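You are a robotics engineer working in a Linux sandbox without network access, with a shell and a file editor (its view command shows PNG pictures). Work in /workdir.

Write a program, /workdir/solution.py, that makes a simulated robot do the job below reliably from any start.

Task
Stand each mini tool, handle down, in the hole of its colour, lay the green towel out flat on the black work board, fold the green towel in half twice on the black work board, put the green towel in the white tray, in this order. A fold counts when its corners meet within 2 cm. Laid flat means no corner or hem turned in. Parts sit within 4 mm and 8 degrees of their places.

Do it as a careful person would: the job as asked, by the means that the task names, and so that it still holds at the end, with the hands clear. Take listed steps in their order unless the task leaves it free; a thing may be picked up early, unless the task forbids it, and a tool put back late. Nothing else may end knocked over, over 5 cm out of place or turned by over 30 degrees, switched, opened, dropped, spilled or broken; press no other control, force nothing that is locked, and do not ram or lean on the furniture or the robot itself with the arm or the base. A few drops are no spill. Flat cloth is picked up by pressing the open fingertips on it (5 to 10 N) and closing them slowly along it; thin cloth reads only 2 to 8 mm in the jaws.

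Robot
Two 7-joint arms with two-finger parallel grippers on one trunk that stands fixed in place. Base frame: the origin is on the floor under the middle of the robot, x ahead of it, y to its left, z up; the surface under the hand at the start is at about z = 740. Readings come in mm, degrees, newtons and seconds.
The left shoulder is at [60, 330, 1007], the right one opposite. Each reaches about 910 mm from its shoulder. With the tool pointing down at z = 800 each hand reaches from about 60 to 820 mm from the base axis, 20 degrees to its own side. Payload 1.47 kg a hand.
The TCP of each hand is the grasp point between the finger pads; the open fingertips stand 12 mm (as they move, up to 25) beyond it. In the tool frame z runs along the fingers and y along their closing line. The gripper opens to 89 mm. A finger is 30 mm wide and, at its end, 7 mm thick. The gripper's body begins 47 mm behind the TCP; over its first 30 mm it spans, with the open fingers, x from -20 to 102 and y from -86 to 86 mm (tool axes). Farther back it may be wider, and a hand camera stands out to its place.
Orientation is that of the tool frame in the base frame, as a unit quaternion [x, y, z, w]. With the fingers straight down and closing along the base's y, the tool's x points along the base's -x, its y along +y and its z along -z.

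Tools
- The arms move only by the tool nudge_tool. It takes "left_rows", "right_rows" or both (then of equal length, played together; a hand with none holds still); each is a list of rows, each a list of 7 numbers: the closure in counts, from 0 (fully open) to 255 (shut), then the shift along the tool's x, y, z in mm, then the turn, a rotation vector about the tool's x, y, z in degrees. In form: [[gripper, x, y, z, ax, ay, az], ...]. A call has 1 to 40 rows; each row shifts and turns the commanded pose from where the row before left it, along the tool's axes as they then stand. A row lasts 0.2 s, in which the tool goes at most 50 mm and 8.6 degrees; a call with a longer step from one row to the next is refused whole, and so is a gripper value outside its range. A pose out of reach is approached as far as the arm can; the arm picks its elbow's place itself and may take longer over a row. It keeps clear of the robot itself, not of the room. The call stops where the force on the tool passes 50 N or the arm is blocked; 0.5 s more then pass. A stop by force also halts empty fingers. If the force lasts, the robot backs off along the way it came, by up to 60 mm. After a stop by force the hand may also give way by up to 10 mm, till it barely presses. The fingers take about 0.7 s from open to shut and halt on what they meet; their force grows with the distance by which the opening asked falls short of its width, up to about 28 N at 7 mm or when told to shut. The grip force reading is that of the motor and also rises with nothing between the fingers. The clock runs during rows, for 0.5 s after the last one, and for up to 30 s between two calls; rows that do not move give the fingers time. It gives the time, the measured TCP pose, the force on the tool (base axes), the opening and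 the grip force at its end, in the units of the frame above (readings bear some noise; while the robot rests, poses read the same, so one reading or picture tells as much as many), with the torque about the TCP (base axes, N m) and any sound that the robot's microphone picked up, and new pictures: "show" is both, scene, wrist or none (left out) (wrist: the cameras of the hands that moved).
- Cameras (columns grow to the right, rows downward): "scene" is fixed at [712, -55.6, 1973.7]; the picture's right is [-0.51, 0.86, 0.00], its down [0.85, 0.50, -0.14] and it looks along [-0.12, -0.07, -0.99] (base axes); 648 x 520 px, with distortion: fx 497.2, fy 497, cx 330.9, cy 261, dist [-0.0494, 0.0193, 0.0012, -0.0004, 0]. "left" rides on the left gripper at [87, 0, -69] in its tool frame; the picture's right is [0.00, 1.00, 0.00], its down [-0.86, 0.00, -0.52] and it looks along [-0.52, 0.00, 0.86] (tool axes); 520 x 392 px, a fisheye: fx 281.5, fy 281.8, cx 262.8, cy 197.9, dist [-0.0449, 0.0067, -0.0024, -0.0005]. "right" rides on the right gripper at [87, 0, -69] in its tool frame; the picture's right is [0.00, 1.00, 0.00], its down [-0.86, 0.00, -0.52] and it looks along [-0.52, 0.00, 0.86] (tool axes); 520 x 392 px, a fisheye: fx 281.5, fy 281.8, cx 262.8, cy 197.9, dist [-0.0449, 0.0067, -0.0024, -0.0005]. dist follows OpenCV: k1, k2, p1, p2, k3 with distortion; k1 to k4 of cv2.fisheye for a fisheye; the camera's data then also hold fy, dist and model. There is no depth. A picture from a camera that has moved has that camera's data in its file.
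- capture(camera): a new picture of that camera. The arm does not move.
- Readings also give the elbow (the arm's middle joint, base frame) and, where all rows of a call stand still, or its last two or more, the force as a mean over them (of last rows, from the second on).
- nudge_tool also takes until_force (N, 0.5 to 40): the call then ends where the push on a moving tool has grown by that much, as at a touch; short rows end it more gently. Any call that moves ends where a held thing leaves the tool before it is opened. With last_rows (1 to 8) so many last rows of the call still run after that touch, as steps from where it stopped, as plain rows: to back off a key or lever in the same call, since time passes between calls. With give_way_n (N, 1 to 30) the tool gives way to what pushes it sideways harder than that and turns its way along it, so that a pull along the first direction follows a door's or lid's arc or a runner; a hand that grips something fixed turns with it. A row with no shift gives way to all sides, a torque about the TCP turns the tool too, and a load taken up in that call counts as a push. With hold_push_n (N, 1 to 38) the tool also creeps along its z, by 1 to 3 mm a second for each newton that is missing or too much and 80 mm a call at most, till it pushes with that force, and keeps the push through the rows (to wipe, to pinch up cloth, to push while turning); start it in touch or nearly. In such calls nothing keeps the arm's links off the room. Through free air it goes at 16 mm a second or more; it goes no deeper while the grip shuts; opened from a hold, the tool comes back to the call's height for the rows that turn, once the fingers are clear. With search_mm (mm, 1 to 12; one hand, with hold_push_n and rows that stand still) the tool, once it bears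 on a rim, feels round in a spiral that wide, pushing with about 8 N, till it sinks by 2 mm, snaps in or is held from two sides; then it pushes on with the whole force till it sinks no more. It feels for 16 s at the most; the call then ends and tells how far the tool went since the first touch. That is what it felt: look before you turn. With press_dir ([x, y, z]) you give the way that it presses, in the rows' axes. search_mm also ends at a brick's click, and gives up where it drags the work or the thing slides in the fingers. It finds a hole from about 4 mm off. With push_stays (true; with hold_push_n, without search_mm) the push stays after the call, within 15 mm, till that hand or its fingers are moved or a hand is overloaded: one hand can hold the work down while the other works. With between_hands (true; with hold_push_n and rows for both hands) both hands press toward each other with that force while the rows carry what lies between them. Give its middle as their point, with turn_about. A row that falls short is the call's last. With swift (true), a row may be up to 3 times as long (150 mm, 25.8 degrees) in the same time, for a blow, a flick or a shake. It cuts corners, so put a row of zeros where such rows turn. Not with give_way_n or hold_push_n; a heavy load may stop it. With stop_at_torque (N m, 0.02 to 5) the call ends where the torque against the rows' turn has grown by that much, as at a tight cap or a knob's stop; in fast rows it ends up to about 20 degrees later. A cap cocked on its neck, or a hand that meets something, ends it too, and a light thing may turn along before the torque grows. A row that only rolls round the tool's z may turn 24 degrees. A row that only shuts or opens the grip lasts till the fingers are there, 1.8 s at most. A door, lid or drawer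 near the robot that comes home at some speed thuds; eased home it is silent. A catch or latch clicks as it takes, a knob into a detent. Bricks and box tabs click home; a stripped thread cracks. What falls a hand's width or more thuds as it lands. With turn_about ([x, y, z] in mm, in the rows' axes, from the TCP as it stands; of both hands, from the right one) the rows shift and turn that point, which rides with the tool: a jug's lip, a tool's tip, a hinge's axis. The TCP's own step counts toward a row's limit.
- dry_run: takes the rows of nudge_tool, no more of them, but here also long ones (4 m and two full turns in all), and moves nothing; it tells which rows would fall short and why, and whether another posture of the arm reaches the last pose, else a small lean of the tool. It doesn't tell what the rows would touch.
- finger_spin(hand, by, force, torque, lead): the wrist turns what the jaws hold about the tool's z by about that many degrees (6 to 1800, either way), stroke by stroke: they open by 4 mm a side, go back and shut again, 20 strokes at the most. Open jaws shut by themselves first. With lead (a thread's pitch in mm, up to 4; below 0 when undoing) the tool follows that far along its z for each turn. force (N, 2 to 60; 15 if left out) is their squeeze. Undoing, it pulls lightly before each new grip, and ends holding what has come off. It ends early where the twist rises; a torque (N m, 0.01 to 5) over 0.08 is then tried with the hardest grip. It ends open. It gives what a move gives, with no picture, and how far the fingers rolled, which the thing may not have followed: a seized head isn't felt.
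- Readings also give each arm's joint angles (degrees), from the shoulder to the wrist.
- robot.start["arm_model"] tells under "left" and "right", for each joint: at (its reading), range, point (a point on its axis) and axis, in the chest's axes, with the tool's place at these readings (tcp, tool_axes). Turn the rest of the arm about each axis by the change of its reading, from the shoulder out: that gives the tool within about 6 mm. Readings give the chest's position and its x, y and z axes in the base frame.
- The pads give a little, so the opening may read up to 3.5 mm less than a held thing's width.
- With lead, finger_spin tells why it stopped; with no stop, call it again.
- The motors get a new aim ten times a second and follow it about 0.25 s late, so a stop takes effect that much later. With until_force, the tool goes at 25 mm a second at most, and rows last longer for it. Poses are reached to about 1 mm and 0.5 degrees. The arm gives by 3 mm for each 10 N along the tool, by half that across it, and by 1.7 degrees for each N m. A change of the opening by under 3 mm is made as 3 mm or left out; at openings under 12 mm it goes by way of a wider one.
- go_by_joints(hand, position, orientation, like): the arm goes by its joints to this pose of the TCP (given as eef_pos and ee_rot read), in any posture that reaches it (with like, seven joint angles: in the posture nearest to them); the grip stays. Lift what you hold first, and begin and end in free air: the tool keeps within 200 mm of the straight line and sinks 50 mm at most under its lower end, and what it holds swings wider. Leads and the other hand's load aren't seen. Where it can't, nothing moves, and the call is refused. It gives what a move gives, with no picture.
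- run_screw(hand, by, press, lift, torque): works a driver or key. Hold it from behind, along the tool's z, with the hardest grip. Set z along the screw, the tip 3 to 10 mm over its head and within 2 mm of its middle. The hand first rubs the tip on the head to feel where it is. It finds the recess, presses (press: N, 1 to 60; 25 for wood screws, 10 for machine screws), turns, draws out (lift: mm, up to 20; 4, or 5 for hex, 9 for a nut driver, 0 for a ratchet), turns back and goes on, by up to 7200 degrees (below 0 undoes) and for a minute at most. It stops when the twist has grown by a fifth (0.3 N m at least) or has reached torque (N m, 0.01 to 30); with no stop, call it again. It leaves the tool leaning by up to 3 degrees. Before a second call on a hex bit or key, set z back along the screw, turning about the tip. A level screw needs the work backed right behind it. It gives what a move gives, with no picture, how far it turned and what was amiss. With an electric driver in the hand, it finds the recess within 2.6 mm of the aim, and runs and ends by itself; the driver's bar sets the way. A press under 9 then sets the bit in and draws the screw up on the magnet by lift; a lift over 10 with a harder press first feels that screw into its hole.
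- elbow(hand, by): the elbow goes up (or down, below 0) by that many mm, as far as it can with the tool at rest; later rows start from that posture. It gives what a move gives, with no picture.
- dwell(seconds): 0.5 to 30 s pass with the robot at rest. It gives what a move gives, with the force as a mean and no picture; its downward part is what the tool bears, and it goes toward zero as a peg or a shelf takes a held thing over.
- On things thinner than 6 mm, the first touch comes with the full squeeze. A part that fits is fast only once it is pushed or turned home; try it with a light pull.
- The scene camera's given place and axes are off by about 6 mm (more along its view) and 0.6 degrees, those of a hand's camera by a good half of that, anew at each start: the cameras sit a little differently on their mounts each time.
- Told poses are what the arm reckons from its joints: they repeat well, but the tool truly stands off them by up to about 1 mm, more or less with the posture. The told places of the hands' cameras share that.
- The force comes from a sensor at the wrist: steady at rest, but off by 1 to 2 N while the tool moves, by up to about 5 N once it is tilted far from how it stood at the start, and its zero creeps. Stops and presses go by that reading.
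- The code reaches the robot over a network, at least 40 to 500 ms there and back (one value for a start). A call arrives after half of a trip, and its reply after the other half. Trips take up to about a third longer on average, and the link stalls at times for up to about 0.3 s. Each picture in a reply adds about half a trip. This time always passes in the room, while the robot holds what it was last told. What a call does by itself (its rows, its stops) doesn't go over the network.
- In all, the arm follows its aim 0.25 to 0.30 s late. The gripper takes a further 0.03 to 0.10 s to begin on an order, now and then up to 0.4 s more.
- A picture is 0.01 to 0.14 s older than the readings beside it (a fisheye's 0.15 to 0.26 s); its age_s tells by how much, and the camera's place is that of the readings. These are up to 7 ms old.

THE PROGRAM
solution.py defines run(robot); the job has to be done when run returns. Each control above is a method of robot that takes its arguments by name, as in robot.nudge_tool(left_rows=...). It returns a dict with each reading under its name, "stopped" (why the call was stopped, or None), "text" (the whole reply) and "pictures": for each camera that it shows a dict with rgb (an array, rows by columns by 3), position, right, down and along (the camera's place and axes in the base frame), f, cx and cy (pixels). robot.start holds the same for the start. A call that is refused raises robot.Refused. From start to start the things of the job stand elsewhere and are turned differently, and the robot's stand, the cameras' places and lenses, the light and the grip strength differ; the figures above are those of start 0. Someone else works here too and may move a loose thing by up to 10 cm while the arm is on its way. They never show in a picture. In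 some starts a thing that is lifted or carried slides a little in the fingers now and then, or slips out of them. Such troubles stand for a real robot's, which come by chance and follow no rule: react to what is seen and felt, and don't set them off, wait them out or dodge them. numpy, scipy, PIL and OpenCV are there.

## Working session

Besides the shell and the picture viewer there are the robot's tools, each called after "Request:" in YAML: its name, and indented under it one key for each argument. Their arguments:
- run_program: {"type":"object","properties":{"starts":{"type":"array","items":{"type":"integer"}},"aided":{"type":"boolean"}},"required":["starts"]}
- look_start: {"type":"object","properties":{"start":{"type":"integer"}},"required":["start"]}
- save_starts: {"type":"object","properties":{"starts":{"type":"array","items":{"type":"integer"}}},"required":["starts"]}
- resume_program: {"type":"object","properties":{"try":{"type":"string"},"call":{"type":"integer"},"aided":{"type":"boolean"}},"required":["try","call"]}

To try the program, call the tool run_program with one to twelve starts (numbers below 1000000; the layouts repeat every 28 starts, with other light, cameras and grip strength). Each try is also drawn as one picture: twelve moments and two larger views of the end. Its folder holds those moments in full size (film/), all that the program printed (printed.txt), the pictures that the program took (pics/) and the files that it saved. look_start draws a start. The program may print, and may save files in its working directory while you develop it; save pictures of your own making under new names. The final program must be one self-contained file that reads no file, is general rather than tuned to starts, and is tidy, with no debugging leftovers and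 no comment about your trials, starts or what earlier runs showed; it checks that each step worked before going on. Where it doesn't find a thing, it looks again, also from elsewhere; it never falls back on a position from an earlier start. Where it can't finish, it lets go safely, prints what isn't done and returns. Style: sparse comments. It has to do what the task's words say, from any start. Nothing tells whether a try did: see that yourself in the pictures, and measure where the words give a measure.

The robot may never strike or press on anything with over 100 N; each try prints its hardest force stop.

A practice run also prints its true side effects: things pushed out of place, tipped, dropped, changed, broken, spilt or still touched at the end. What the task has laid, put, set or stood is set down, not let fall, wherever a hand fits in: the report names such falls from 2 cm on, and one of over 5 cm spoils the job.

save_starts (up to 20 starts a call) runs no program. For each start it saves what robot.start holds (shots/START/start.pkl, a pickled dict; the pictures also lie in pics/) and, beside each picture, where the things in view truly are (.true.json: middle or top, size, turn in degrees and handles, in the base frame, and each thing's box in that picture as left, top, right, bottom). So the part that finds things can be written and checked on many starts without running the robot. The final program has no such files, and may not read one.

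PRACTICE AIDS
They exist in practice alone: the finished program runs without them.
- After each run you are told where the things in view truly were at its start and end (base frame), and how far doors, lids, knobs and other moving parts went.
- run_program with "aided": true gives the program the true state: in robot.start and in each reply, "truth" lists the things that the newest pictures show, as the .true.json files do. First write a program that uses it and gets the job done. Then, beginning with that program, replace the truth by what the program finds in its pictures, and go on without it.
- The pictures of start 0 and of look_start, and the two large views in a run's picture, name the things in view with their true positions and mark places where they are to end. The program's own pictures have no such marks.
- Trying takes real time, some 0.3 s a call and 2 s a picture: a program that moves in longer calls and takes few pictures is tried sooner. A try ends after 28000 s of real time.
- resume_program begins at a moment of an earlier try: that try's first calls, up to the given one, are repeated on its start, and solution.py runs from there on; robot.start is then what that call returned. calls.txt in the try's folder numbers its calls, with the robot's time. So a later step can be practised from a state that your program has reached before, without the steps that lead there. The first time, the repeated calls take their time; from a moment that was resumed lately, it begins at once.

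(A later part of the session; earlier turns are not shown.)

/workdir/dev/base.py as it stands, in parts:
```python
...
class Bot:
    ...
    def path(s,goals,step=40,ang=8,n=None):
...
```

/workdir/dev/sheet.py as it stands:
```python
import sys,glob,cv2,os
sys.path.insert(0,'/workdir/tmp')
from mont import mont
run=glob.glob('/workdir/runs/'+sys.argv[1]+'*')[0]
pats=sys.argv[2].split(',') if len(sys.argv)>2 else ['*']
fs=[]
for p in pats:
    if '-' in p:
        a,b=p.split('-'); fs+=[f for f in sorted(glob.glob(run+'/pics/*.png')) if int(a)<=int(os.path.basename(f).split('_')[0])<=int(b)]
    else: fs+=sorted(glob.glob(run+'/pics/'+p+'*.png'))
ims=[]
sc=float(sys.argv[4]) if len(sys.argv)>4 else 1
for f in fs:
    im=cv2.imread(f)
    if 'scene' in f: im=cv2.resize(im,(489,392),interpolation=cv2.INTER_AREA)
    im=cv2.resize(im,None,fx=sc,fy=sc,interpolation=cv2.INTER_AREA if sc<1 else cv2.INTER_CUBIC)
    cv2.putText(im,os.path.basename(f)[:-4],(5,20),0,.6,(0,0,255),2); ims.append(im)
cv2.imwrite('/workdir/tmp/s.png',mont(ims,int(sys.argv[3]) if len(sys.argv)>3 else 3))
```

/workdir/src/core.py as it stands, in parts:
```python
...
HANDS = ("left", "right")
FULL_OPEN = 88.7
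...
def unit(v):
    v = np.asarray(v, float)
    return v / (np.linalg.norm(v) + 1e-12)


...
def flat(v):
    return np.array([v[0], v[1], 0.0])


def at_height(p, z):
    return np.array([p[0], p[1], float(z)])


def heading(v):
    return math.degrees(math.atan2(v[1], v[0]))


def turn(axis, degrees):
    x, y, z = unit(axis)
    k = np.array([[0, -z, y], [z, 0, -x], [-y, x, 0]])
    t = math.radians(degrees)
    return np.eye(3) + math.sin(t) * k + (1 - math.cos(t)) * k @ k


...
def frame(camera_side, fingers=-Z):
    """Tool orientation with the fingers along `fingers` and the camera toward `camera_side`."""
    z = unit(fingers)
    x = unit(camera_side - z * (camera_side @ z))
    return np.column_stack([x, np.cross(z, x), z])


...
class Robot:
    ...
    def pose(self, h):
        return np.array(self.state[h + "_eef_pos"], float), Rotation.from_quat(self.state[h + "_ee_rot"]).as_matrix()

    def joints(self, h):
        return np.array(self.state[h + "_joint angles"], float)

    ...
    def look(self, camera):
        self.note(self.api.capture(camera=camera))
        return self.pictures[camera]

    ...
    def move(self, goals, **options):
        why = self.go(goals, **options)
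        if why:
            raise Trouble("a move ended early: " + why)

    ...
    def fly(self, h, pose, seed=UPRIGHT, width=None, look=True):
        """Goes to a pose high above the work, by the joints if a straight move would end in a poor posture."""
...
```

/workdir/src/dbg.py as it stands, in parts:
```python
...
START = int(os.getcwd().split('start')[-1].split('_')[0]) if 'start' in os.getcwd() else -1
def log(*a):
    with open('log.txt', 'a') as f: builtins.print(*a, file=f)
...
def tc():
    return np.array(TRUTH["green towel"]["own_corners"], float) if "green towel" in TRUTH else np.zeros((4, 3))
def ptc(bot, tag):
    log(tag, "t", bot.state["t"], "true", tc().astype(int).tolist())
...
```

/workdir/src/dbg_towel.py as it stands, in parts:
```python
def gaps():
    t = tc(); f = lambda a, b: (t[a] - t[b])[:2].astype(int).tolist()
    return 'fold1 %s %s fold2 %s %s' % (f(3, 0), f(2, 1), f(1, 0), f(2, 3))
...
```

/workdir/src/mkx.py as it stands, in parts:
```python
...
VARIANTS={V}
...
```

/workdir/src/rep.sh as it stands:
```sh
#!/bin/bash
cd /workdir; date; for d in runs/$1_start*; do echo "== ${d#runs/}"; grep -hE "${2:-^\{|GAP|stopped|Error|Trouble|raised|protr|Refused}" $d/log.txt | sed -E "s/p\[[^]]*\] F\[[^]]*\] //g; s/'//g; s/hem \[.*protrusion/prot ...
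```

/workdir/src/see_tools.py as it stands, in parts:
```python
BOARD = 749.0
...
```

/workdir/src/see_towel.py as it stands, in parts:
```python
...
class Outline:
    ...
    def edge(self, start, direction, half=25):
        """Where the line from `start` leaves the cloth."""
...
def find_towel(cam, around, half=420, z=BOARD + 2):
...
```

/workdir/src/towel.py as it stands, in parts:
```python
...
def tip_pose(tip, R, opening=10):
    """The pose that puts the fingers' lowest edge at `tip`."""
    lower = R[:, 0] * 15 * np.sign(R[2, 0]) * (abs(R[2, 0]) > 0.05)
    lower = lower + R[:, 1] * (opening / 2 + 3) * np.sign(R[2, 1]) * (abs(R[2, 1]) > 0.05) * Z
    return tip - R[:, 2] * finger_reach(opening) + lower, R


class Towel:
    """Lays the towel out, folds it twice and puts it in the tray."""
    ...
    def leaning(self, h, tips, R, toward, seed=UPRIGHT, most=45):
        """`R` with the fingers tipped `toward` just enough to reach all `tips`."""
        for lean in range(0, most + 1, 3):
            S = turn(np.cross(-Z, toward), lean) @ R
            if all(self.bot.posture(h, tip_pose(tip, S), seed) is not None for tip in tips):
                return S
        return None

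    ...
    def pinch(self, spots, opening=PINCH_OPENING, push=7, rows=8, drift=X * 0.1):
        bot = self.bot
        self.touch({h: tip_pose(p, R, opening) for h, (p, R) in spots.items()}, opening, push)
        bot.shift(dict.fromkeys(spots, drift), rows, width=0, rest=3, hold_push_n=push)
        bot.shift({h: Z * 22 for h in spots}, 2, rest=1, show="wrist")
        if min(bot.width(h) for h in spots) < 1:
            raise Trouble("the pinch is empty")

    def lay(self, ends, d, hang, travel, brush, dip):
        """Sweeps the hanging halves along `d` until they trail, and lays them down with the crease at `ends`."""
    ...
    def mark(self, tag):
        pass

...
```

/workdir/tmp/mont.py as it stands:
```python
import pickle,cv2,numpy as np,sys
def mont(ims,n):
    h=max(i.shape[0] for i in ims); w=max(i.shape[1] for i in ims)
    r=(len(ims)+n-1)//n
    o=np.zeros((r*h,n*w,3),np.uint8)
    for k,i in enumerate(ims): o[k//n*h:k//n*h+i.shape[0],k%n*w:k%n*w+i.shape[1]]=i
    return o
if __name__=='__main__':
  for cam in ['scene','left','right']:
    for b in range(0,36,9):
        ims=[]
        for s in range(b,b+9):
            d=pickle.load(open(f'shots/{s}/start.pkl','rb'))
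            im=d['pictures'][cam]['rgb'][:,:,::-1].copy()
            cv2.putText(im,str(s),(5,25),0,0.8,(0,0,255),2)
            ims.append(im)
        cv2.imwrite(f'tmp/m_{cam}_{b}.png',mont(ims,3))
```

```bash
cd /workdir; cat runs/018_start57/log.txt | sed -E "s/ +/ /g; s/, 7[0-9][0-9]\]/]/g"; python3 dev/sheet.py 018_start57 '*left' 5 0.6
```

```text
begin t 103.0 true [[468, 14], [465, -287], [469, -290], [475, 10]]
pose l p[585.4 -35.2 832.6] F[ 0.3 -0.2 0. ] w8.7 g0 | r p[ 585.5 -252.7 832.3] F[-0.4 -0.3 -0.1] w8.7 g0
 touched l p[585.1 -36.5 776.3] F[-0.8 0. 3.7] w8.7 g0 | r p[ 586.5 -252.9 776.5] F[-1.7 -0.6 3.8] w8.7 g0
 dragged l p[600.1 -36.6 776.5] F[-1.8 0.7 4. ] w8.7 g0 | r p[ 600.5 -252.8 776.6] F[-1. -0.4 2.6] w8.7 g0
 t 107.6 true [[482, 13], [480, -287], [484, -291], [489, 9]]
after [3, 15, 8, 0, 4] t 109.3 true [[482, 13], [480, -287], [483, -291], [489, 9]]
 touched l p[586.2 -36. 776.2] F[-0.7 0.6 6.5] w8.7 g0 | r p[ 586.1 -252.6 776.3] F[-2.5 -0.6 8.2] w8.7 g0
 dragged l p[600.2 -36.6 776.2] F[-2.2 0.2 7.2] w8.7 g0 | r p[ 601.4 -252.5 776.4] F[-2. -0.9 6.3] w8.7 g0
 t 113.9 true [[497, 12], [496, -288], [500, -291], [504, 8]]
after [7, 15, 8, 0, 4] t 115.7 true [[496, 12], [496, -288], [500, -291], [504, 8]]
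 touched l p[587.2 -35.7 773.8] F[-2.4 0.7 8.4] w50.5 g1 | r p[ 586.3 -252.9 774. ] F[-2.3 -0.5 7.6] w50.5 g2
 dragged l p[600.7 -36.7 774. ] F[-2.4 0.3 7.6] w50.5 g1 | r p[ 600.4 -252.7 774. ] F[-2.5 -0.8 6.7] w50.5 g2
 t 121.0 true [[511, 11], [511, -288], [515, -291], [519, 7]]
after [7, 15, 50, 0, 4] t 123.5 true [[510, 11], [510, -288], [514, -292], [518, 7]]
 touched l p[496.8 -36.5 773.5] F[-0.1 0.3 10.7] w8.0 g0 | r p[ 495.5 -252.9 774.2] F[-4.8 -1.1 11.5] w8.4 g2
 dragged l p[508.4 -37.5 773.3] F[-5. 0.7 10.9] w0.0 g2 | r p[ 509.3 -253.1 774.1] F[-4.6 -1. 8.9] w8.4 g2
 t 129.6 true [[513, 11], [519, -287], [523, -292], [519, 7]]
after [12, 15, 8, -90, 4] t 131.4 true [[512, 11], [513, -288], [517, -291], [519, 7]]
 touched l p[497.5 -35.8 773.4] F[0.5 0.3 5.7] w51.3 g1 | r p[ 498.3 -253.1 773.3] F[ 0.2 -0.5 5.7] w50.5 g2
 dragged l p[468.9 -36.2 773.8] F[ 2. -0.2 6.9] w51.3 g2 | r p[ 469.6 -252.8 773.6] F[2. 0.1 7.3] w50.9 g2
 t 138.6 true [[486, 10], [488, -287], [493, -291], [493, 6]]
after [7, -30, 50, -90, 2] t 140.3 true [[483, 11], [483, -288], [487, -292], [491, 7]]
```

View /workdir/tmp/s.png

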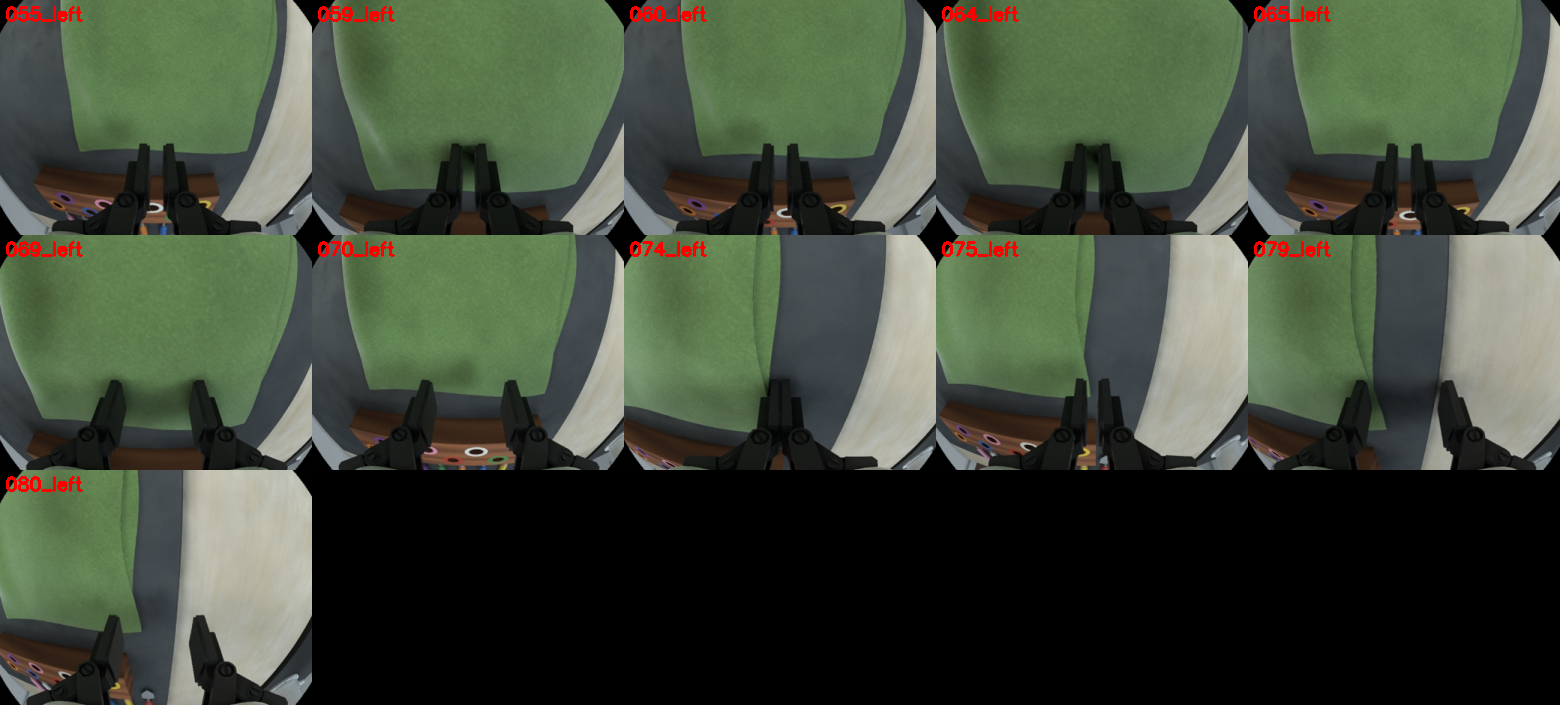

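```bash
cd /workdir; for r in 003 004 005 006 007 008 009 010 011 012; do for d in runs/${r}_start*; do [ -f $d/log.txt ] && (echo -n "${d#runs/} "; grep -hE "^\{|GAP|raised|protr" $d/log.txt | sed -E "s/p\[[^]]*\] F\[[^]]*\] //g; s/'//g; s/hem \[.*protrusion/protr/; s/ +/ /g; s/ real [0-9]+//; s/ g[0-9]+//g; s/, s: -?[0-9]+//; s/raised//g; s/fold/f/g" | tr '\n' ';' | cut -c1-260; echo); done; done | grep -v '^$' | sed 's/_start/_/'
```

```text
011_11 {w: 50, f: 25, n: 8, rel: 0, w1: 40};GAP1 [-62. -3. 8.] [-72. 7. 14.];GAP [-23. 4. 3.] [ 3. 12. 1.];GAP [-46. 28. 0.] [10. 13. 1.];
011_123 {w: 65, f: 25, n: 10, rel: 0, w1: 34};GAP1 [-307. -112. 0.] [-60. -12. 14.];GAP [-281. -152. 0.] [-25. -6. -5.];GAP [-228. -213. 0.] [ 21. 13. -33.];
011_151 {w: 80, f: 7, n: 14, rel: 1, w1: 46};GAP1 [-55. 3. 5.] [-63. 6. 7.];GAP [29. -7. 0.] [ 6. -10. 1.];GAP [27. -4. 0.] [16. -8. 0.];
011_179 {w: 80, f: 15, n: 14, rel: 0, w1: 40};GAP1 [12. -3. 12.] [-85. 25. 3.];GAP [-13. 11. 6.] [4. 6. 2.];GAP [-2. 5. 8.] [9. 3. 0.];
011_207 {w: 80, f: 25, n: 14, rel: 1, w1: 34};GAP1 [-232. -159. 1.] [-24. -59. 33.];GAP [-219. -163. 1.] [-19. -67. 33.];GAP [-199. -178. 1.] [-26. -84. 28.];
011_235 {w: 88, f: 7, n: 16, rel: 0, w1: 46};GAP1 [-56. -2. 3.] [-64. 1. 8.];GAP [5. 4. 1.] [5. 5. 0.];GAP [3. 9. 1.] [33. 8. 0.];
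011_263 {w: 88, f: 7, n: 6, rel: 1, w1: 40};GAP1 [-30. 4. 6.] [-67. 14. 6.];GAP [-29. 8. 8.] [-72. 13. 5.];GAP [18. 8. 6.] [-71. 6. 3.];
011_291 {w: 35, f: 30, n: 6, rel: 0, w1: 34};GAP1 [-210. -263. 14.] [-83. -32. -12.];GAP [-176. -242. 1.] [-68. -29. 4.];GAP [-151. -244. 2.] [-62. -24. 1.];
011_319 {w: 65, f: 7, n: 3, rel: 1, w1: 46};GAP1 [-57. -2. 4.] [-60. 2. 6.];GAP [-35. 15. 0.] [15. 16. 0.];GAP [-27. 15. 0.] [ 2. 46. 2.];
011_39 {w: 50, f: 35, n: 8, rel: 1, w1: 34};GAP1 [-415. 54. 0.] [-413. 58. 2.];GAP [-416. 4. 0.] [-420. 7. 2.];GAP [-413. -6. -8.] [-419. -2. 0.];
011_67 {w: 65, f: 7, n: 10, rel: 0, w1: 46};GAP1 [-62. 1. 2.] [-66. 4. 6.];GAP [-12. -4. 2.] [-29. 5. 2.];GAP [ 2. -14. 2.] [-87. -22. 6.];
011_95 {w: 65, f: 15, n: 10, rel: 1, w1: 40};GAP1 [-46. -5. 3.] [-76. 1. 4.];GAP [-49. 5. 6.] [-61. 6. 15.];GAP [-61. 18. 6.] [-42. 13. 7.];
012_11 {b1: 2, D1: 60, D2: 110, b2: 0, lean2: 14, in2: 10, w3: 56, H: 70, trail: 0};  l w2.3 | r w2.3;GAP1 [ 2. -7. -2.] [ 6. -7. -3.];protr 7.1;  l w3.1 | r w2.7;GAP2 [ 10. -29. -1.] [ 0. -3. -1.] pairs [ 5. -13. 0.] [-5. 13. 0.];  r w14.4;GAP3 [ 7. -8. -3.] [-7. -2
012_13 {b1: 2, D1: 110, D2: 110, b2: 0, lean2: 22, in2: 16, w3: 46, H: 70, trail: 25};  l w2.3 | r w2.3;GAP1 [ 7. -5. -1.] [ 7. -3. -4.];protr 9.3;  l w3.6 | r w2.3;GAP2 [ 5. -36. -1.] [-17. -24. 0.] pairs [11. 1. -1.] [-11. 13. 0.];  r w12.4;GAP3 [ 5. -28. -1.] [-15
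012_18 {b1: 2, D1: 60, D2: 110, b2: 0, lean2: 14, in2: 10, w3: 56, H: 150, trail: 0};  l w2.4 | r w2.8;GAP1 [ 7. -5. -1.] [ 6. -4. -4.];protr 9.6;  l w3.6 | r w2.4;GAP2 [ 3. -50. 0.] [ 0. -32. 0.] pairs [12. 2. 0.] [ 9. 20. 0.];  r w4.4;GAP3 [ 48. -76. 0.] [-5. -3. 0
012_25 {b1: 2, D1: 60, D2: 60, b2: 0, lean2: 22, in2: 10, w3: 46, H: 100, trail: 0};  l w2.3 | r w2.3;GAP1 [ 7. -8. -2.] [10. -5. -4.];protr 6.7;  l w2.3 | r w2.3;GAP2 [20. 4. 0.] [ -40. -186. 0.] pairs [133. 90. 0.] [ 73. -100. 0.];  r w2.3;GAP3 [ 7. 30. -1.] [-69. 
012_39 {b1: 2, D1: 110, D2: 110, b2: 0, lean2: 22, in2: 16, w3: 46, H: 150, trail: 25};  l w2.3 | r w2.3;GAP1 [ 8. -6. -1.] [ 8. -6. -4.];protr 11.0;  l w3.7 | r w2.1;GAP2 [ 11. -16. 0.] [ 14. -11. 1.] pairs [6. 4. 0.] [9. 9. 1.];  r w3.2;GAP3 [-17. -60. -1.] [11. -7
012_6 {b1: 2, D1: 110, D2: 60, b2: 0, lean2: 14, in2: 16, w3: 56, H: 100, trail: 25};  l w2.3 | r w2.3;GAP1 [ 9. -4. -1.] [ 4. -3. -4.];protr 13.7;  l w3.2 | r w2.3;GAP2 [ 9. -18. -3.] [10. -5. -1.] pairs [ 8. 6. -2.] [ 9. 19. 0.];  r w3.6;GAP3 [21. 5. 0.] [14. 3. 0
```

```bash
cd /workdir; ls runs | awk -F_ '{a[$1]=a[$1]" "substr($2,6)} END{for(k in a) print k":"a[k]}' | sort; sed -n 1,60p src/x1.py | cut -c1-200; for d in runs/00[5-9]_* runs/010_*; do echo -n "${d#runs/} "; cat $d/log.txt $d/printed.txt 2>/dev/null | grep -E "^\{|GAP" | sed -E "s/'//g; s/ +/ /g" | tr '\n' ';' | cut -c1-200; echo; done
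```

```text
003: 1
004: 20
005: 20
006: 20
007: 20
008: 20
009: 13 20
010: 1 11 12 13 15 16 2 20
011: 11 123 151 179 207 235 263 291 319 39 67 95
012: 11 13 18 25 39 6
013: 11 13 18 25 34 39 46 6
014: 39
015: 33 40 42
016: 49 52 54 68
017: 56 57 58 60 62 63 64 80
018: 57


BOARD = 749.
def green(rgb):
    r, g, b = np.moveaxis(cv2.GaussianBlur(rgb.astype(np.float32), (0, 0), 0.8), -1, 0)
    over_red, over_blue = (g - r) / (g + r + 10), (g - b) / (g + b + 10)
    hue = (over_red + 0.6 * over_blue > 0.085) & (over_red > -0.005) & (over_blue > 0.05)
    chroma = np.where(hue, g - 0.62 * r - 0.38 * b, 0)
    return chroma / (0.45 * cv2.dilate(chroma, np.ones((5, 5), np.uint8)) + 1)

def outline(cam, centre, half=(380, 300), z=BOARD + 1):
    grid = Grid(at_height(centre, z), *half, 1.0)
    mask = (cam.sample(grid.points, green(cam.rgb)) > 1).astype(np.uint8)
    mask = cv2.morphologyEx(mask, cv2.MORPH_OPEN, np.ones((3, 3), np.uint8))
    cs = cv2.findContours(mask, cv2.RETR_EXTERNAL, cv2.CHAIN_APPROX_NONE)[0]
    return grid.point(max(cs, key=cv2.contourArea)[:, 0])

def box_corners(P):
    a = cv2.minAreaRect(P[:, :2].astype(np.float32))[2]
    a = (a + 45) % 90 - 45
    u = turn(Z, a) @ X; v = np.cross(Z, u)
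    return np.array([P[np.argmax(P @ d)] for d in (v - u, -u - v, u - v, u + v)]), u, v

def tcp_for(tip, R, w=10):
    return tip - R[:, 2] * finger_reach(w) + Z * 15 * abs(R[2, 0]), R

def posture(bot, h, pose, seed=None):
    A = bot.arms[h]; best = None
    for q7 in (-120, 0, 120):
        tr, e = A.follow(np.array([0, 10, 0, 90, 0, 80, q7], float) if seed is None else np.array(seed, float), [pose])
        q = tr[-1]; c = e * 100 + abs(q[6]) + abs(q[2]) + abs(q[4])
        if best is None or c < best[0]: best = (c, q)
    bot.by_joints(h, pose, best[1])

def eye_pose(target, height, side, lean=16):
    R = frame(side, turn(np.cross(-Z, side), lean) @ -Z)
    return at_height(target, target[2] + height) - R @ [87, 0, -69], R

def edge_pinch(bot, spots, w, out, tilt, push=7, anchor=True):
    # spots: hand -> (edge point, inward, R)
    poses = {}
    for h, (edge, d, R) in spots.items():
        R = turn(np.cross(d, Z), tilt) @ R
        poses[h] = tcp_for(edge + d * (w / 2 - out), R, w)
    bot.go({h: [(p + Z * 35, R), (p + Z * (3 + w / 2 * math.sin(math.radians(tilt))), R)] for h, (p, R) in poses.items()}, width={h: w for h in spots})
    bot.shift({h: 0 * Z for h in spots}, 5, hold_push_n=push)
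    bot.shift({h: s[1] * (w - 6) / 2 * (1 if anchor else .01) for h, s in spots.items()}, 8, width=0, rest=3, hold_push_n=push)
    sh(bot, 'pinched', list(spots))
    bot.shift({h: Z * 25 for h in spots}, 2, show='wrist')
    sh(bot, 'raised', list(spots))

def release(bot, hands, d, mode):
    if mode == 0:
        bot.shift({h: d * .1 for h in hands}, 2, width=36)
        bot.shift({h: d * 10 + Z * 70 for h in hands}, 4, show='wrist')
    else:
        bot.shift({h: d * 15 for h in hands}, 3, width=36)
        bot.go({h: [(bot.pose(h)[0] + d * 30 + Z * 10, bot.pose(h)[1]), (bot.pose(h)[0] + d * 30 + Z * 70, bot.pose(h)[1])] for h in hands}, step=15, show='wrist')

def run(robot):
005_start20 
006_start20 
007_start20 
008_start20 
009_start13 
009_start20 
010_start1 {w1: 40, o1: -10, t1: 0, w2: 40, t2: 5, rel: 0, lean2: 20, s: 0, start: 1};

010_start11 {w1: 40, o1: 8, t1: 2, w2: 50, t2: 8, rel: 1, lean2: 20, s: 0, start: 11};GAP1 [ 4. -10. 9.] [-12. 9. 11.] real 113.77440667152405;GAP2 [ 5. 4. 10.] [-117. 182. 0.] [ 112. -173. 12.] [-10. 5. 2.] real

010_start12 {w1: 30, o1: 6, t1: 2, w2: 40, t2: 5, rel: 1, lean2: 20, s: -100, start: 12};

010_start13 {w1: 30, o1: 6, t1: 2, w2: 50, t2: 8, rel: 0, lean2: 20, s: 0, start: 13};GAP1 [-248. -225. 0.] [-48. 4. 15.] real 126.18054556846619;GAP2 [-248. 81. -18.] [-127. 251. -4.] [-171. -167. 0.] [-50. 3. 1

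010_start15 {w1: 40, o1: -10, t1: 0, w2: 44, t2: 3, rel: 1, lean2: 20, s: -50, start: 15};

010_start16 {w1: 46, o1: 12, t1: 4, w2: 50, t2: 3, rel: 1, lean2: 20, s: -100, start: 16};GAP1 [-17. -17. 3.] [-36. -2. 2.] real 112.37788367271423;GAP2 [-41. 108. 16.] [-141. 214. 0.] [ 64. -110. 18.] [-36. -4. 

010_start2 {w1: 46, o1: 12, t1: 4, w2: 44, t2: 3, rel: 0, lean2: 20, s: 0, start: 2};GAP1 [-229. -224. 0.] [-36. -16. 5.] real 112.64519691467285;

010_start20 {w1: 40, o1: 8, t1: 2, w2: 50, t2: 3, rel: 0, lean2: 20, s: 0, start: 20};GAP1 [-262. -208. 0.] [-53. -1. 6.] real 98.66665053367615;
```

```bash
cd /workdir/src; cat > x7.py <<'E'

V = dict(lv=18, h1=50, in1=30, in2=18, w1=50, w2=50, f1=5, lean2=0, b2=0, b3=0, T2=240, B2=130, dip2=28, edge=445, lane=-139)
def run(robot):
    V.update(VARIANTS[START]); log(VARIANTS[START])
    bot = Robot(robot); T = Towel(bot, None); ptc(bot, 'begin')
    t = tc(); v = unit(flat(t[0] + t[3] - t[1] - t[2])); u = np.cross(v, Z)
    hem = at_height((t[2] + t[3]) / 2, BOARD + 2) - u * 8 + v * 2
    roll = find_towel(bot.look('right'), hem + u * 200, 200, BOARD + 5).edge(hem + u * 170, u, 28); roll[2] = BOARD + 2
    log('len', (roll - hem) @ u)
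    R = {"left": turn(v, -V['lean2']) @ frame(-u), "right": frame(u)}
    spots = {"left": (hem + u * V['in1'] + v * V['b2'], R["left"]), "right": (roll - u * V['in2'] + v * V['b3'], R["right"])}
    T.pinch({'right': spots['right']}, V['w2'])
    L = (spots['right'][0] - hem) @ u
    bot.move({'right': [tip_pose(spots['right'][0] + Z * V['h1'] - u * (L - math.sqrt(L * L - V['h1'] ** 2)), R['right'])],
              'left': [tip_pose(spots['left'][0] + Z * 45, R['left'])]}, step=15, look=True)
    T.mark('seeded')
    T.pinch({'left': spots['left']}, V['w1'], V['f1']); T.mark('up')
    bot.move({h: [tip_pose(tip + Z * 60, S)] for h, (tip, S) in spots.items()}, step=20, look=True)
    bot.move({h: [tip_pose(tip + Z * 142, S)] for h, (tip, S) in spots.items()}, step=20)
    span, Rz, ends = (spots["right"][0] - spots["left"][0]) @ u, turn(Z, -heading(u)), {}
    for h, x in (("left", 0), ("right", span)):
        tip = np.array([V['edge'] + 25 + V['in1'] + x, V['lane'] + 150 - V['T2'], BOARD + 2])
        ends[h] = (tip, Rz @ R[h], T.leaning(h, [tip - Y * 22 + Z * 90], Rz @ R[h], -Y))
    T.lay(ends, -Y, 125, V['T2'], V['B2'], V['dip2'])
    bot.move({h: [(bot.pose(h)[0] + Z * 60 + Y * 60, bot.pose(h)[1])] for h in HANDS}, look=True)
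    log('GAP2', gaps())
E
cat > b.sh <<'E'
#!/bin/bash
# b.sh xfile start 'json'
cd /workdir/src; echo "{\"$2\": $3}" > v.json; python3 mkx.py v.json core.py dbg.py see_tools.py tools.py see_towel.py towel.py dbg_towel.py $1 >/dev/null
E
cat > r.sh <<'E'
#!/bin/bash
cd /workdir; for r in "$@"; do cat runs/${r}_start*/log.txt | sed -E "s/p\[[^]]*\] F\[[^]]*\] //g; s/'//g; s/ +/ /g; s/, 7[0-9][0-9]\]/]/g; s/ true//" | grep -vE "^ File|Traceback"; done
E
chmod +x b.sh r.sh; ./b.sh x7.py 57 '{}'
```

```text
(no output)
```

Request:
resume_program:
  try: "017_start57"
  call: 51
  aided: true

```text
start 57: the program ran to its end; ended at 164 s after 17 calls; force stops 0; side effects: none; picture: runs/019_start57/film.png
truly, at the start (base frame, mm): mini trowel middle [485.0, 230.0, 756.0], turned 179.0 degrees; mini dibber middle [529.0, 234.0, 756.0], turned 179.0 degrees; mini rake middle [573.0, 232.0, 758.0], turned 179.0 degrees; mini brush middle [617.0, 236.0, 756.0], turned 178.0 degrees; mini spade middle [661.0, 234.0, 756.0], turned 179.0 degrees; mini lifter middle [705.0, 233.0, 756.0], turned 179.0 degrees; mini tamper middle [749.0, 238.0, 756.0], turned 179.0 degrees; mini pick middle [793.0, 232.0, 756.0], turned 180.0 degrees; green towel middle [725.0, -178.0, 750.0], its own corners [[512.0, -18.0, 750.0], [506.0, -318.0, 752.0], [929.0, -331.0, 750.0], [934.0, -31.0, 750.0]], 100% lying open; black work board top [725.0, -135.0, 749.0], turned -90.0 degrees; tray top [625.0, -460.0, 753.0], turned -90.0 degrees
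truly, at the end (base frame, mm): mini trowel middle [485.0, 230.0, 756.0], turned 179.0 degrees; mini dibber middle [529.0, 234.0, 756.0], turned 179.0 degrees; mini rake middle [573.0, 232.0, 758.0], turned 179.0 degrees; mini brush middle [617.0, 236.0, 756.0], turned 178.0 degrees; mini spade middle [661.0, 234.0, 756.0], turned 179.0 degrees; mini lifter middle [705.0, 233.0, 756.0], turned 179.0 degrees; mini tamper middle [749.0, 238.0, 756.0], turned 179.0 degrees; mini pick middle [793.0, 232.0, 756.0], turned 180.0 degrees; green towel middle [611.0, -157.0, 757.0], its own corners [[465.0, -111.0, 752.0], [478.0, -128.0, 750.0], [649.0, -155.0, 750.0], [619.0, -15.0, 750.0]], 37% lying open; black work board top [725.0, -135.0, 749.0], turned -90.0 degrees; tray top [625.0, -460.0, 753.0], turned -90.0 degrees; black work board middle [725.0, -135.0, 744.0], turned -90.0 degrees; white tray middle [625.0, -460.0, 764.0], turned -90.0 degrees; tool block middle [640.0, 93.0, 769.0], turned 0.0 degrees
```

```bash
cd /workdir; src/r.sh 019; python3 dev/sheet.py 019_start57 '*t' 5 0.6
```

```text
{s: 0}
begin t 128.0 [[484, 13], [483, -287], [486, -291], [492, 9]]
len 214.92315109786864
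 seeded t 138.7 [[500, 9], [517, -290], [521, -292], [503, 4]]
 raised l w2.3 g28 | r w1.9 g28
 up t 146.9 [[486, -13], [504, -270], [520, -288], [502, -2]]
 over t 153.4 [[469, 15], [487, -26], [640, -134], [605, 19]]
 laid t 158.2 [[465, -108], [479, -129], [649, -155], [618, -13]]
GAP2 fold1 [154, 96] [171, -27] fold2 [13, -17] [30, -140]
```

View /workdir/tmp/s.png

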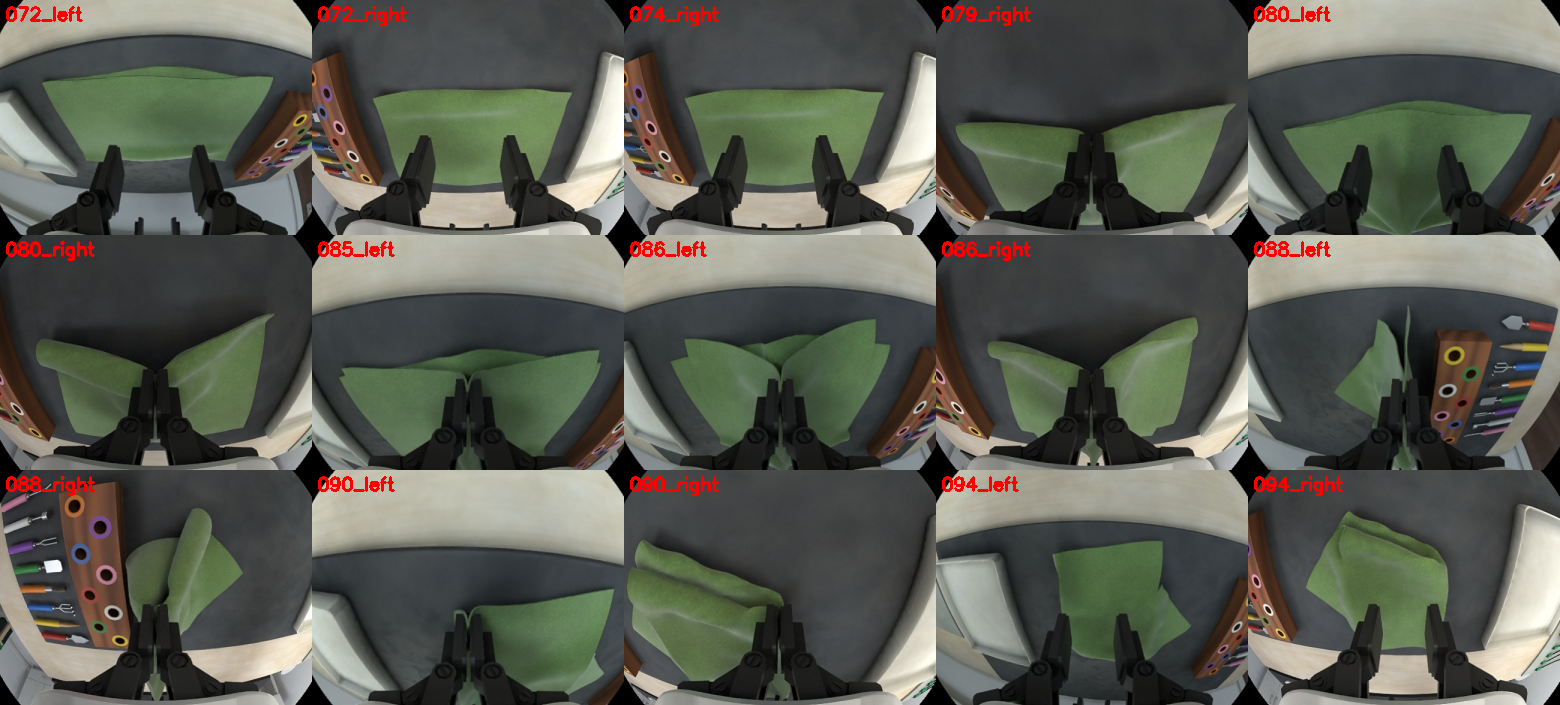

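```bash
cd /workdir; python3 - <<'E'
import cv2,glob,numpy as np,sys,json,os
sys.path.insert(0,'tmp')
from mont import mont
ims=[]
for r in ('017_start56','017_start57','017_start62'):
    fs=sorted(glob.glob(f'runs/{r}/pics/*left.png'))[-5:-1]
    for f in fs:
        im=cv2.imread(f)[40:320,90:430]; im=cv2.resize(im,None,fx=1.17,fy=1.17,interpolation=cv2.INTER_CUBIC); im=np.clip(im*1.4,0,255).astype(np.uint8)
        cv2.putText(im,r[-2:]+' '+os.path.basename(f)[:-4],(5,20),0,.6,(0,0,255),2); ims.append(im)
cv2.imwrite('tmp/s.png',mont(ims,4))
E
```

```text
(no output)
```

View /workdir/tmp/s.png

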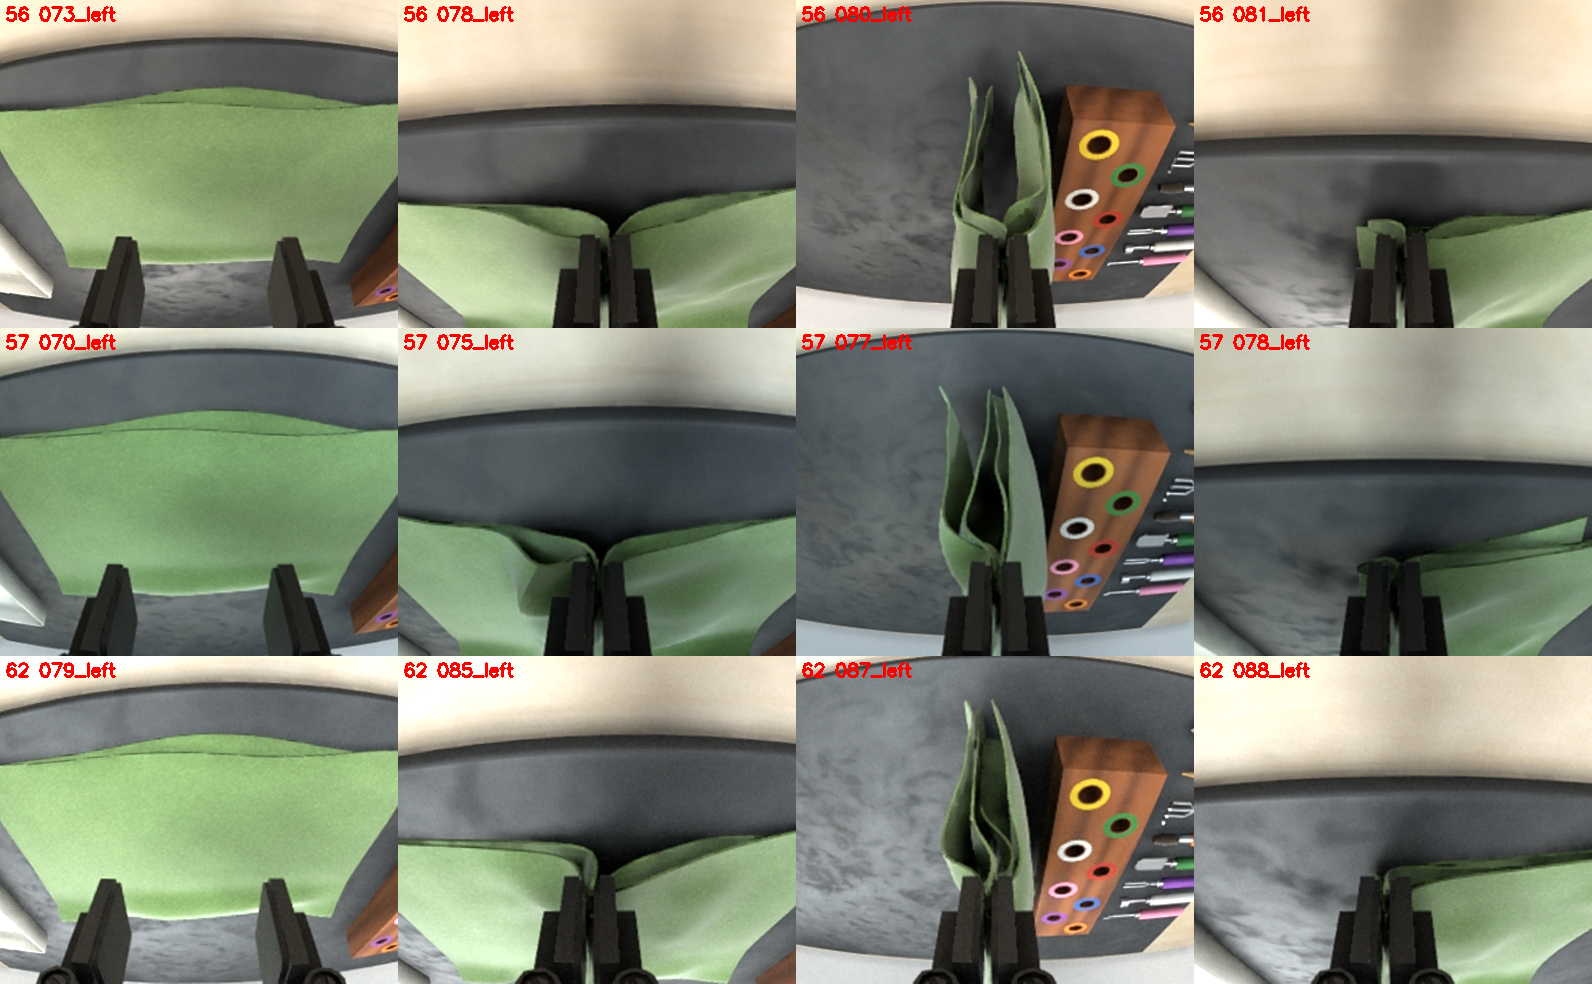

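```bash
cd /workdir/src; cat > x8.py <<'E'

V = dict(lv=18, in2=14, w2=50, b3=0, edge=445, lane=-139)
def run(robot):
    V.update(VARIANTS[START]); log(VARIANTS[START])
    bot = Robot(robot); T = Towel(bot, None); ptc(bot, 'begin')
    t = tc(); v = unit(flat(t[0] + t[3] - t[1] - t[2])); u = np.cross(v, Z)
    hem = at_height((t[2] + t[3]) / 2, BOARD + 2) - u * 8 + v * 2
    roll = find_towel(bot.look('right'), hem + u * 200, 200, BOARD + 5).edge(hem + u * 170, u, 28); roll[2] = BOARD + 2
    bot.move({'left': [(bot.pose('left')[0] + [-30, 120, 100], bot.pose('left')[1])]})
    P = np.array([560, V['lane'], 1030.])
    bot.fly('left', (P + [0, 210, -60], frame(Z, -Y)), width=FULL_OPEN)
    spot = roll - u * V['in2'] + v * V['b3']; R = frame(u)
    T.pinch({'right': (spot, R)}, V['w2'])
    def go(tip, S, tag):
        bot.move({'right': [tip_pose(tip, S)], 'left': [bot.pose('left')]}, step=20, degrees=5, look=True); T.mark(tag); log('   q', bot.joints('right'), bot.pose('right')[0])
    go(spot + Z * 150 - u * 60, turn(v, 20) @ R, 'h150')
    go(P, turn(Y, 20) @ frame(X), 'high')
    go(P, turn(Z, 90) @ turn(Y, 20) @ frame(X), 'turned')
    go(P, turn(Z, 90) @ turn(Y, -30) @ frame(X), 'tilted back')
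E
./b.sh x8.py 57 '{}'
```

```text
(no output)
```

Request:
resume_program:
  try: "017_start57"
  call: 51
  aided: true

```text
start 57: the program ran to its end; ended at 162 s after 11 calls; force stops 0; side effects: td towel is still touched; picture: runs/020_start57/film.png
truly, at the start (base frame, mm): mini trowel middle [485.0, 230.0, 756.0], turned 179.0 degrees; mini dibber middle [529.0, 234.0, 756.0], turned 179.0 degrees; mini rake middle [573.0, 232.0, 758.0], turned 179.0 degrees; mini brush middle [617.0, 236.0, 756.0], turned 178.0 degrees; mini spade middle [661.0, 234.0, 756.0], turned 179.0 degrees; mini lifter middle [705.0, 233.0, 756.0], turned 179.0 degrees; mini tamper middle [749.0, 238.0, 756.0], turned 179.0 degrees; mini pick middle [793.0, 232.0, 756.0], turned 180.0 degrees; green towel middle [725.0, -178.0, 750.0], its own corners [[512.0, -18.0, 750.0], [506.0, -318.0, 752.0], [929.0, -331.0, 750.0], [934.0, -31.0, 750.0]], 100% lying open; black work board top [725.0, -135.0, 749.0], turned -90.0 degrees; tray top [625.0, -460.0, 753.0], turned -90.0 degrees
truly, at the end (base frame, mm): mini trowel middle [485.0, 230.0, 756.0], turned 179.0 degrees; mini dibber middle [529.0, 234.0, 756.0], turned 179.0 degrees; mini rake middle [573.0, 232.0, 758.0], turned 179.0 degrees; mini brush middle [617.0, 236.0, 756.0], turned 178.0 degrees; mini spade middle [661.0, 234.0, 756.0], turned 179.0 degrees; mini lifter middle [705.0, 233.0, 756.0], turned 179.0 degrees; mini tamper middle [749.0, 238.0, 756.0], turned 179.0 degrees; mini pick middle [793.0, 232.0, 756.0], turned 180.0 degrees; green towel middle [562.0, -132.0, 922.0], its own corners [[573.0, -148.0, 805.0], [594.0, -187.0, 818.0], [574.0, -84.0, 805.0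], [575.0, -90.0, 791.0]], 15% lying open; black work board top [725.0, -135.0, 749.0], turned -90.0 degrees; tray top [625.0, -460.0, 753.0], turned -90.0 degrees; tool block middle [640.0, 93.0, 769.0], turned 0.0 degrees; black work board middle [725.0, -135.0, 744.0], turned -90.0 degrees; white tray middle [625.0, -460.0, 764.0], turned -90.0 degrees
```

```bash
cd /workdir; cat runs/020*/log.txt | cut -c1-170; python3 dev/sheet.py 020_start57 '*t' 5 0.6
```

```text
{'s': 0}
begin t 128.0 true [[484, 13, 751], [483, -287, 754], [486, -291, 750], [492, 9, 750]]
  h150 t 149.9 true [[569, -40, 752], [548, -228, 752], [568, -249, 750], [565, -31, 750]]
   q [ -4.1  52.2  42.7  53.9 -22.4 101.3  30.4] [ 617. -140.  930.]
  high t 152.9 true [[529, -147, 825], [472, -144, 845], [564, -152, 793], [582, -130, 790]]
   q [ -8.1  38.3  48.1  56.7 -16.7 111.9  33.3] [ 554.6 -139.1 1059.2]
  turned t 158.1 true [[572, -167, 826], [568, -227, 845], [577, -135, 793], [558, -113, 790]]
   q [-15.   31.8  64.5  75.7 -42.9 103.8 -46. ] [ 560.1 -143.8 1058.9]
  tilted back t 161.7 true [[573, -146, 805], [594, -185, 818], [576, -81, 805], [577, -86, 792]]
   q [-63.1  38.9  93.8 102.2 -13.6  65.8 -59.4] [ 559.7 -138.6 1059.6]
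```

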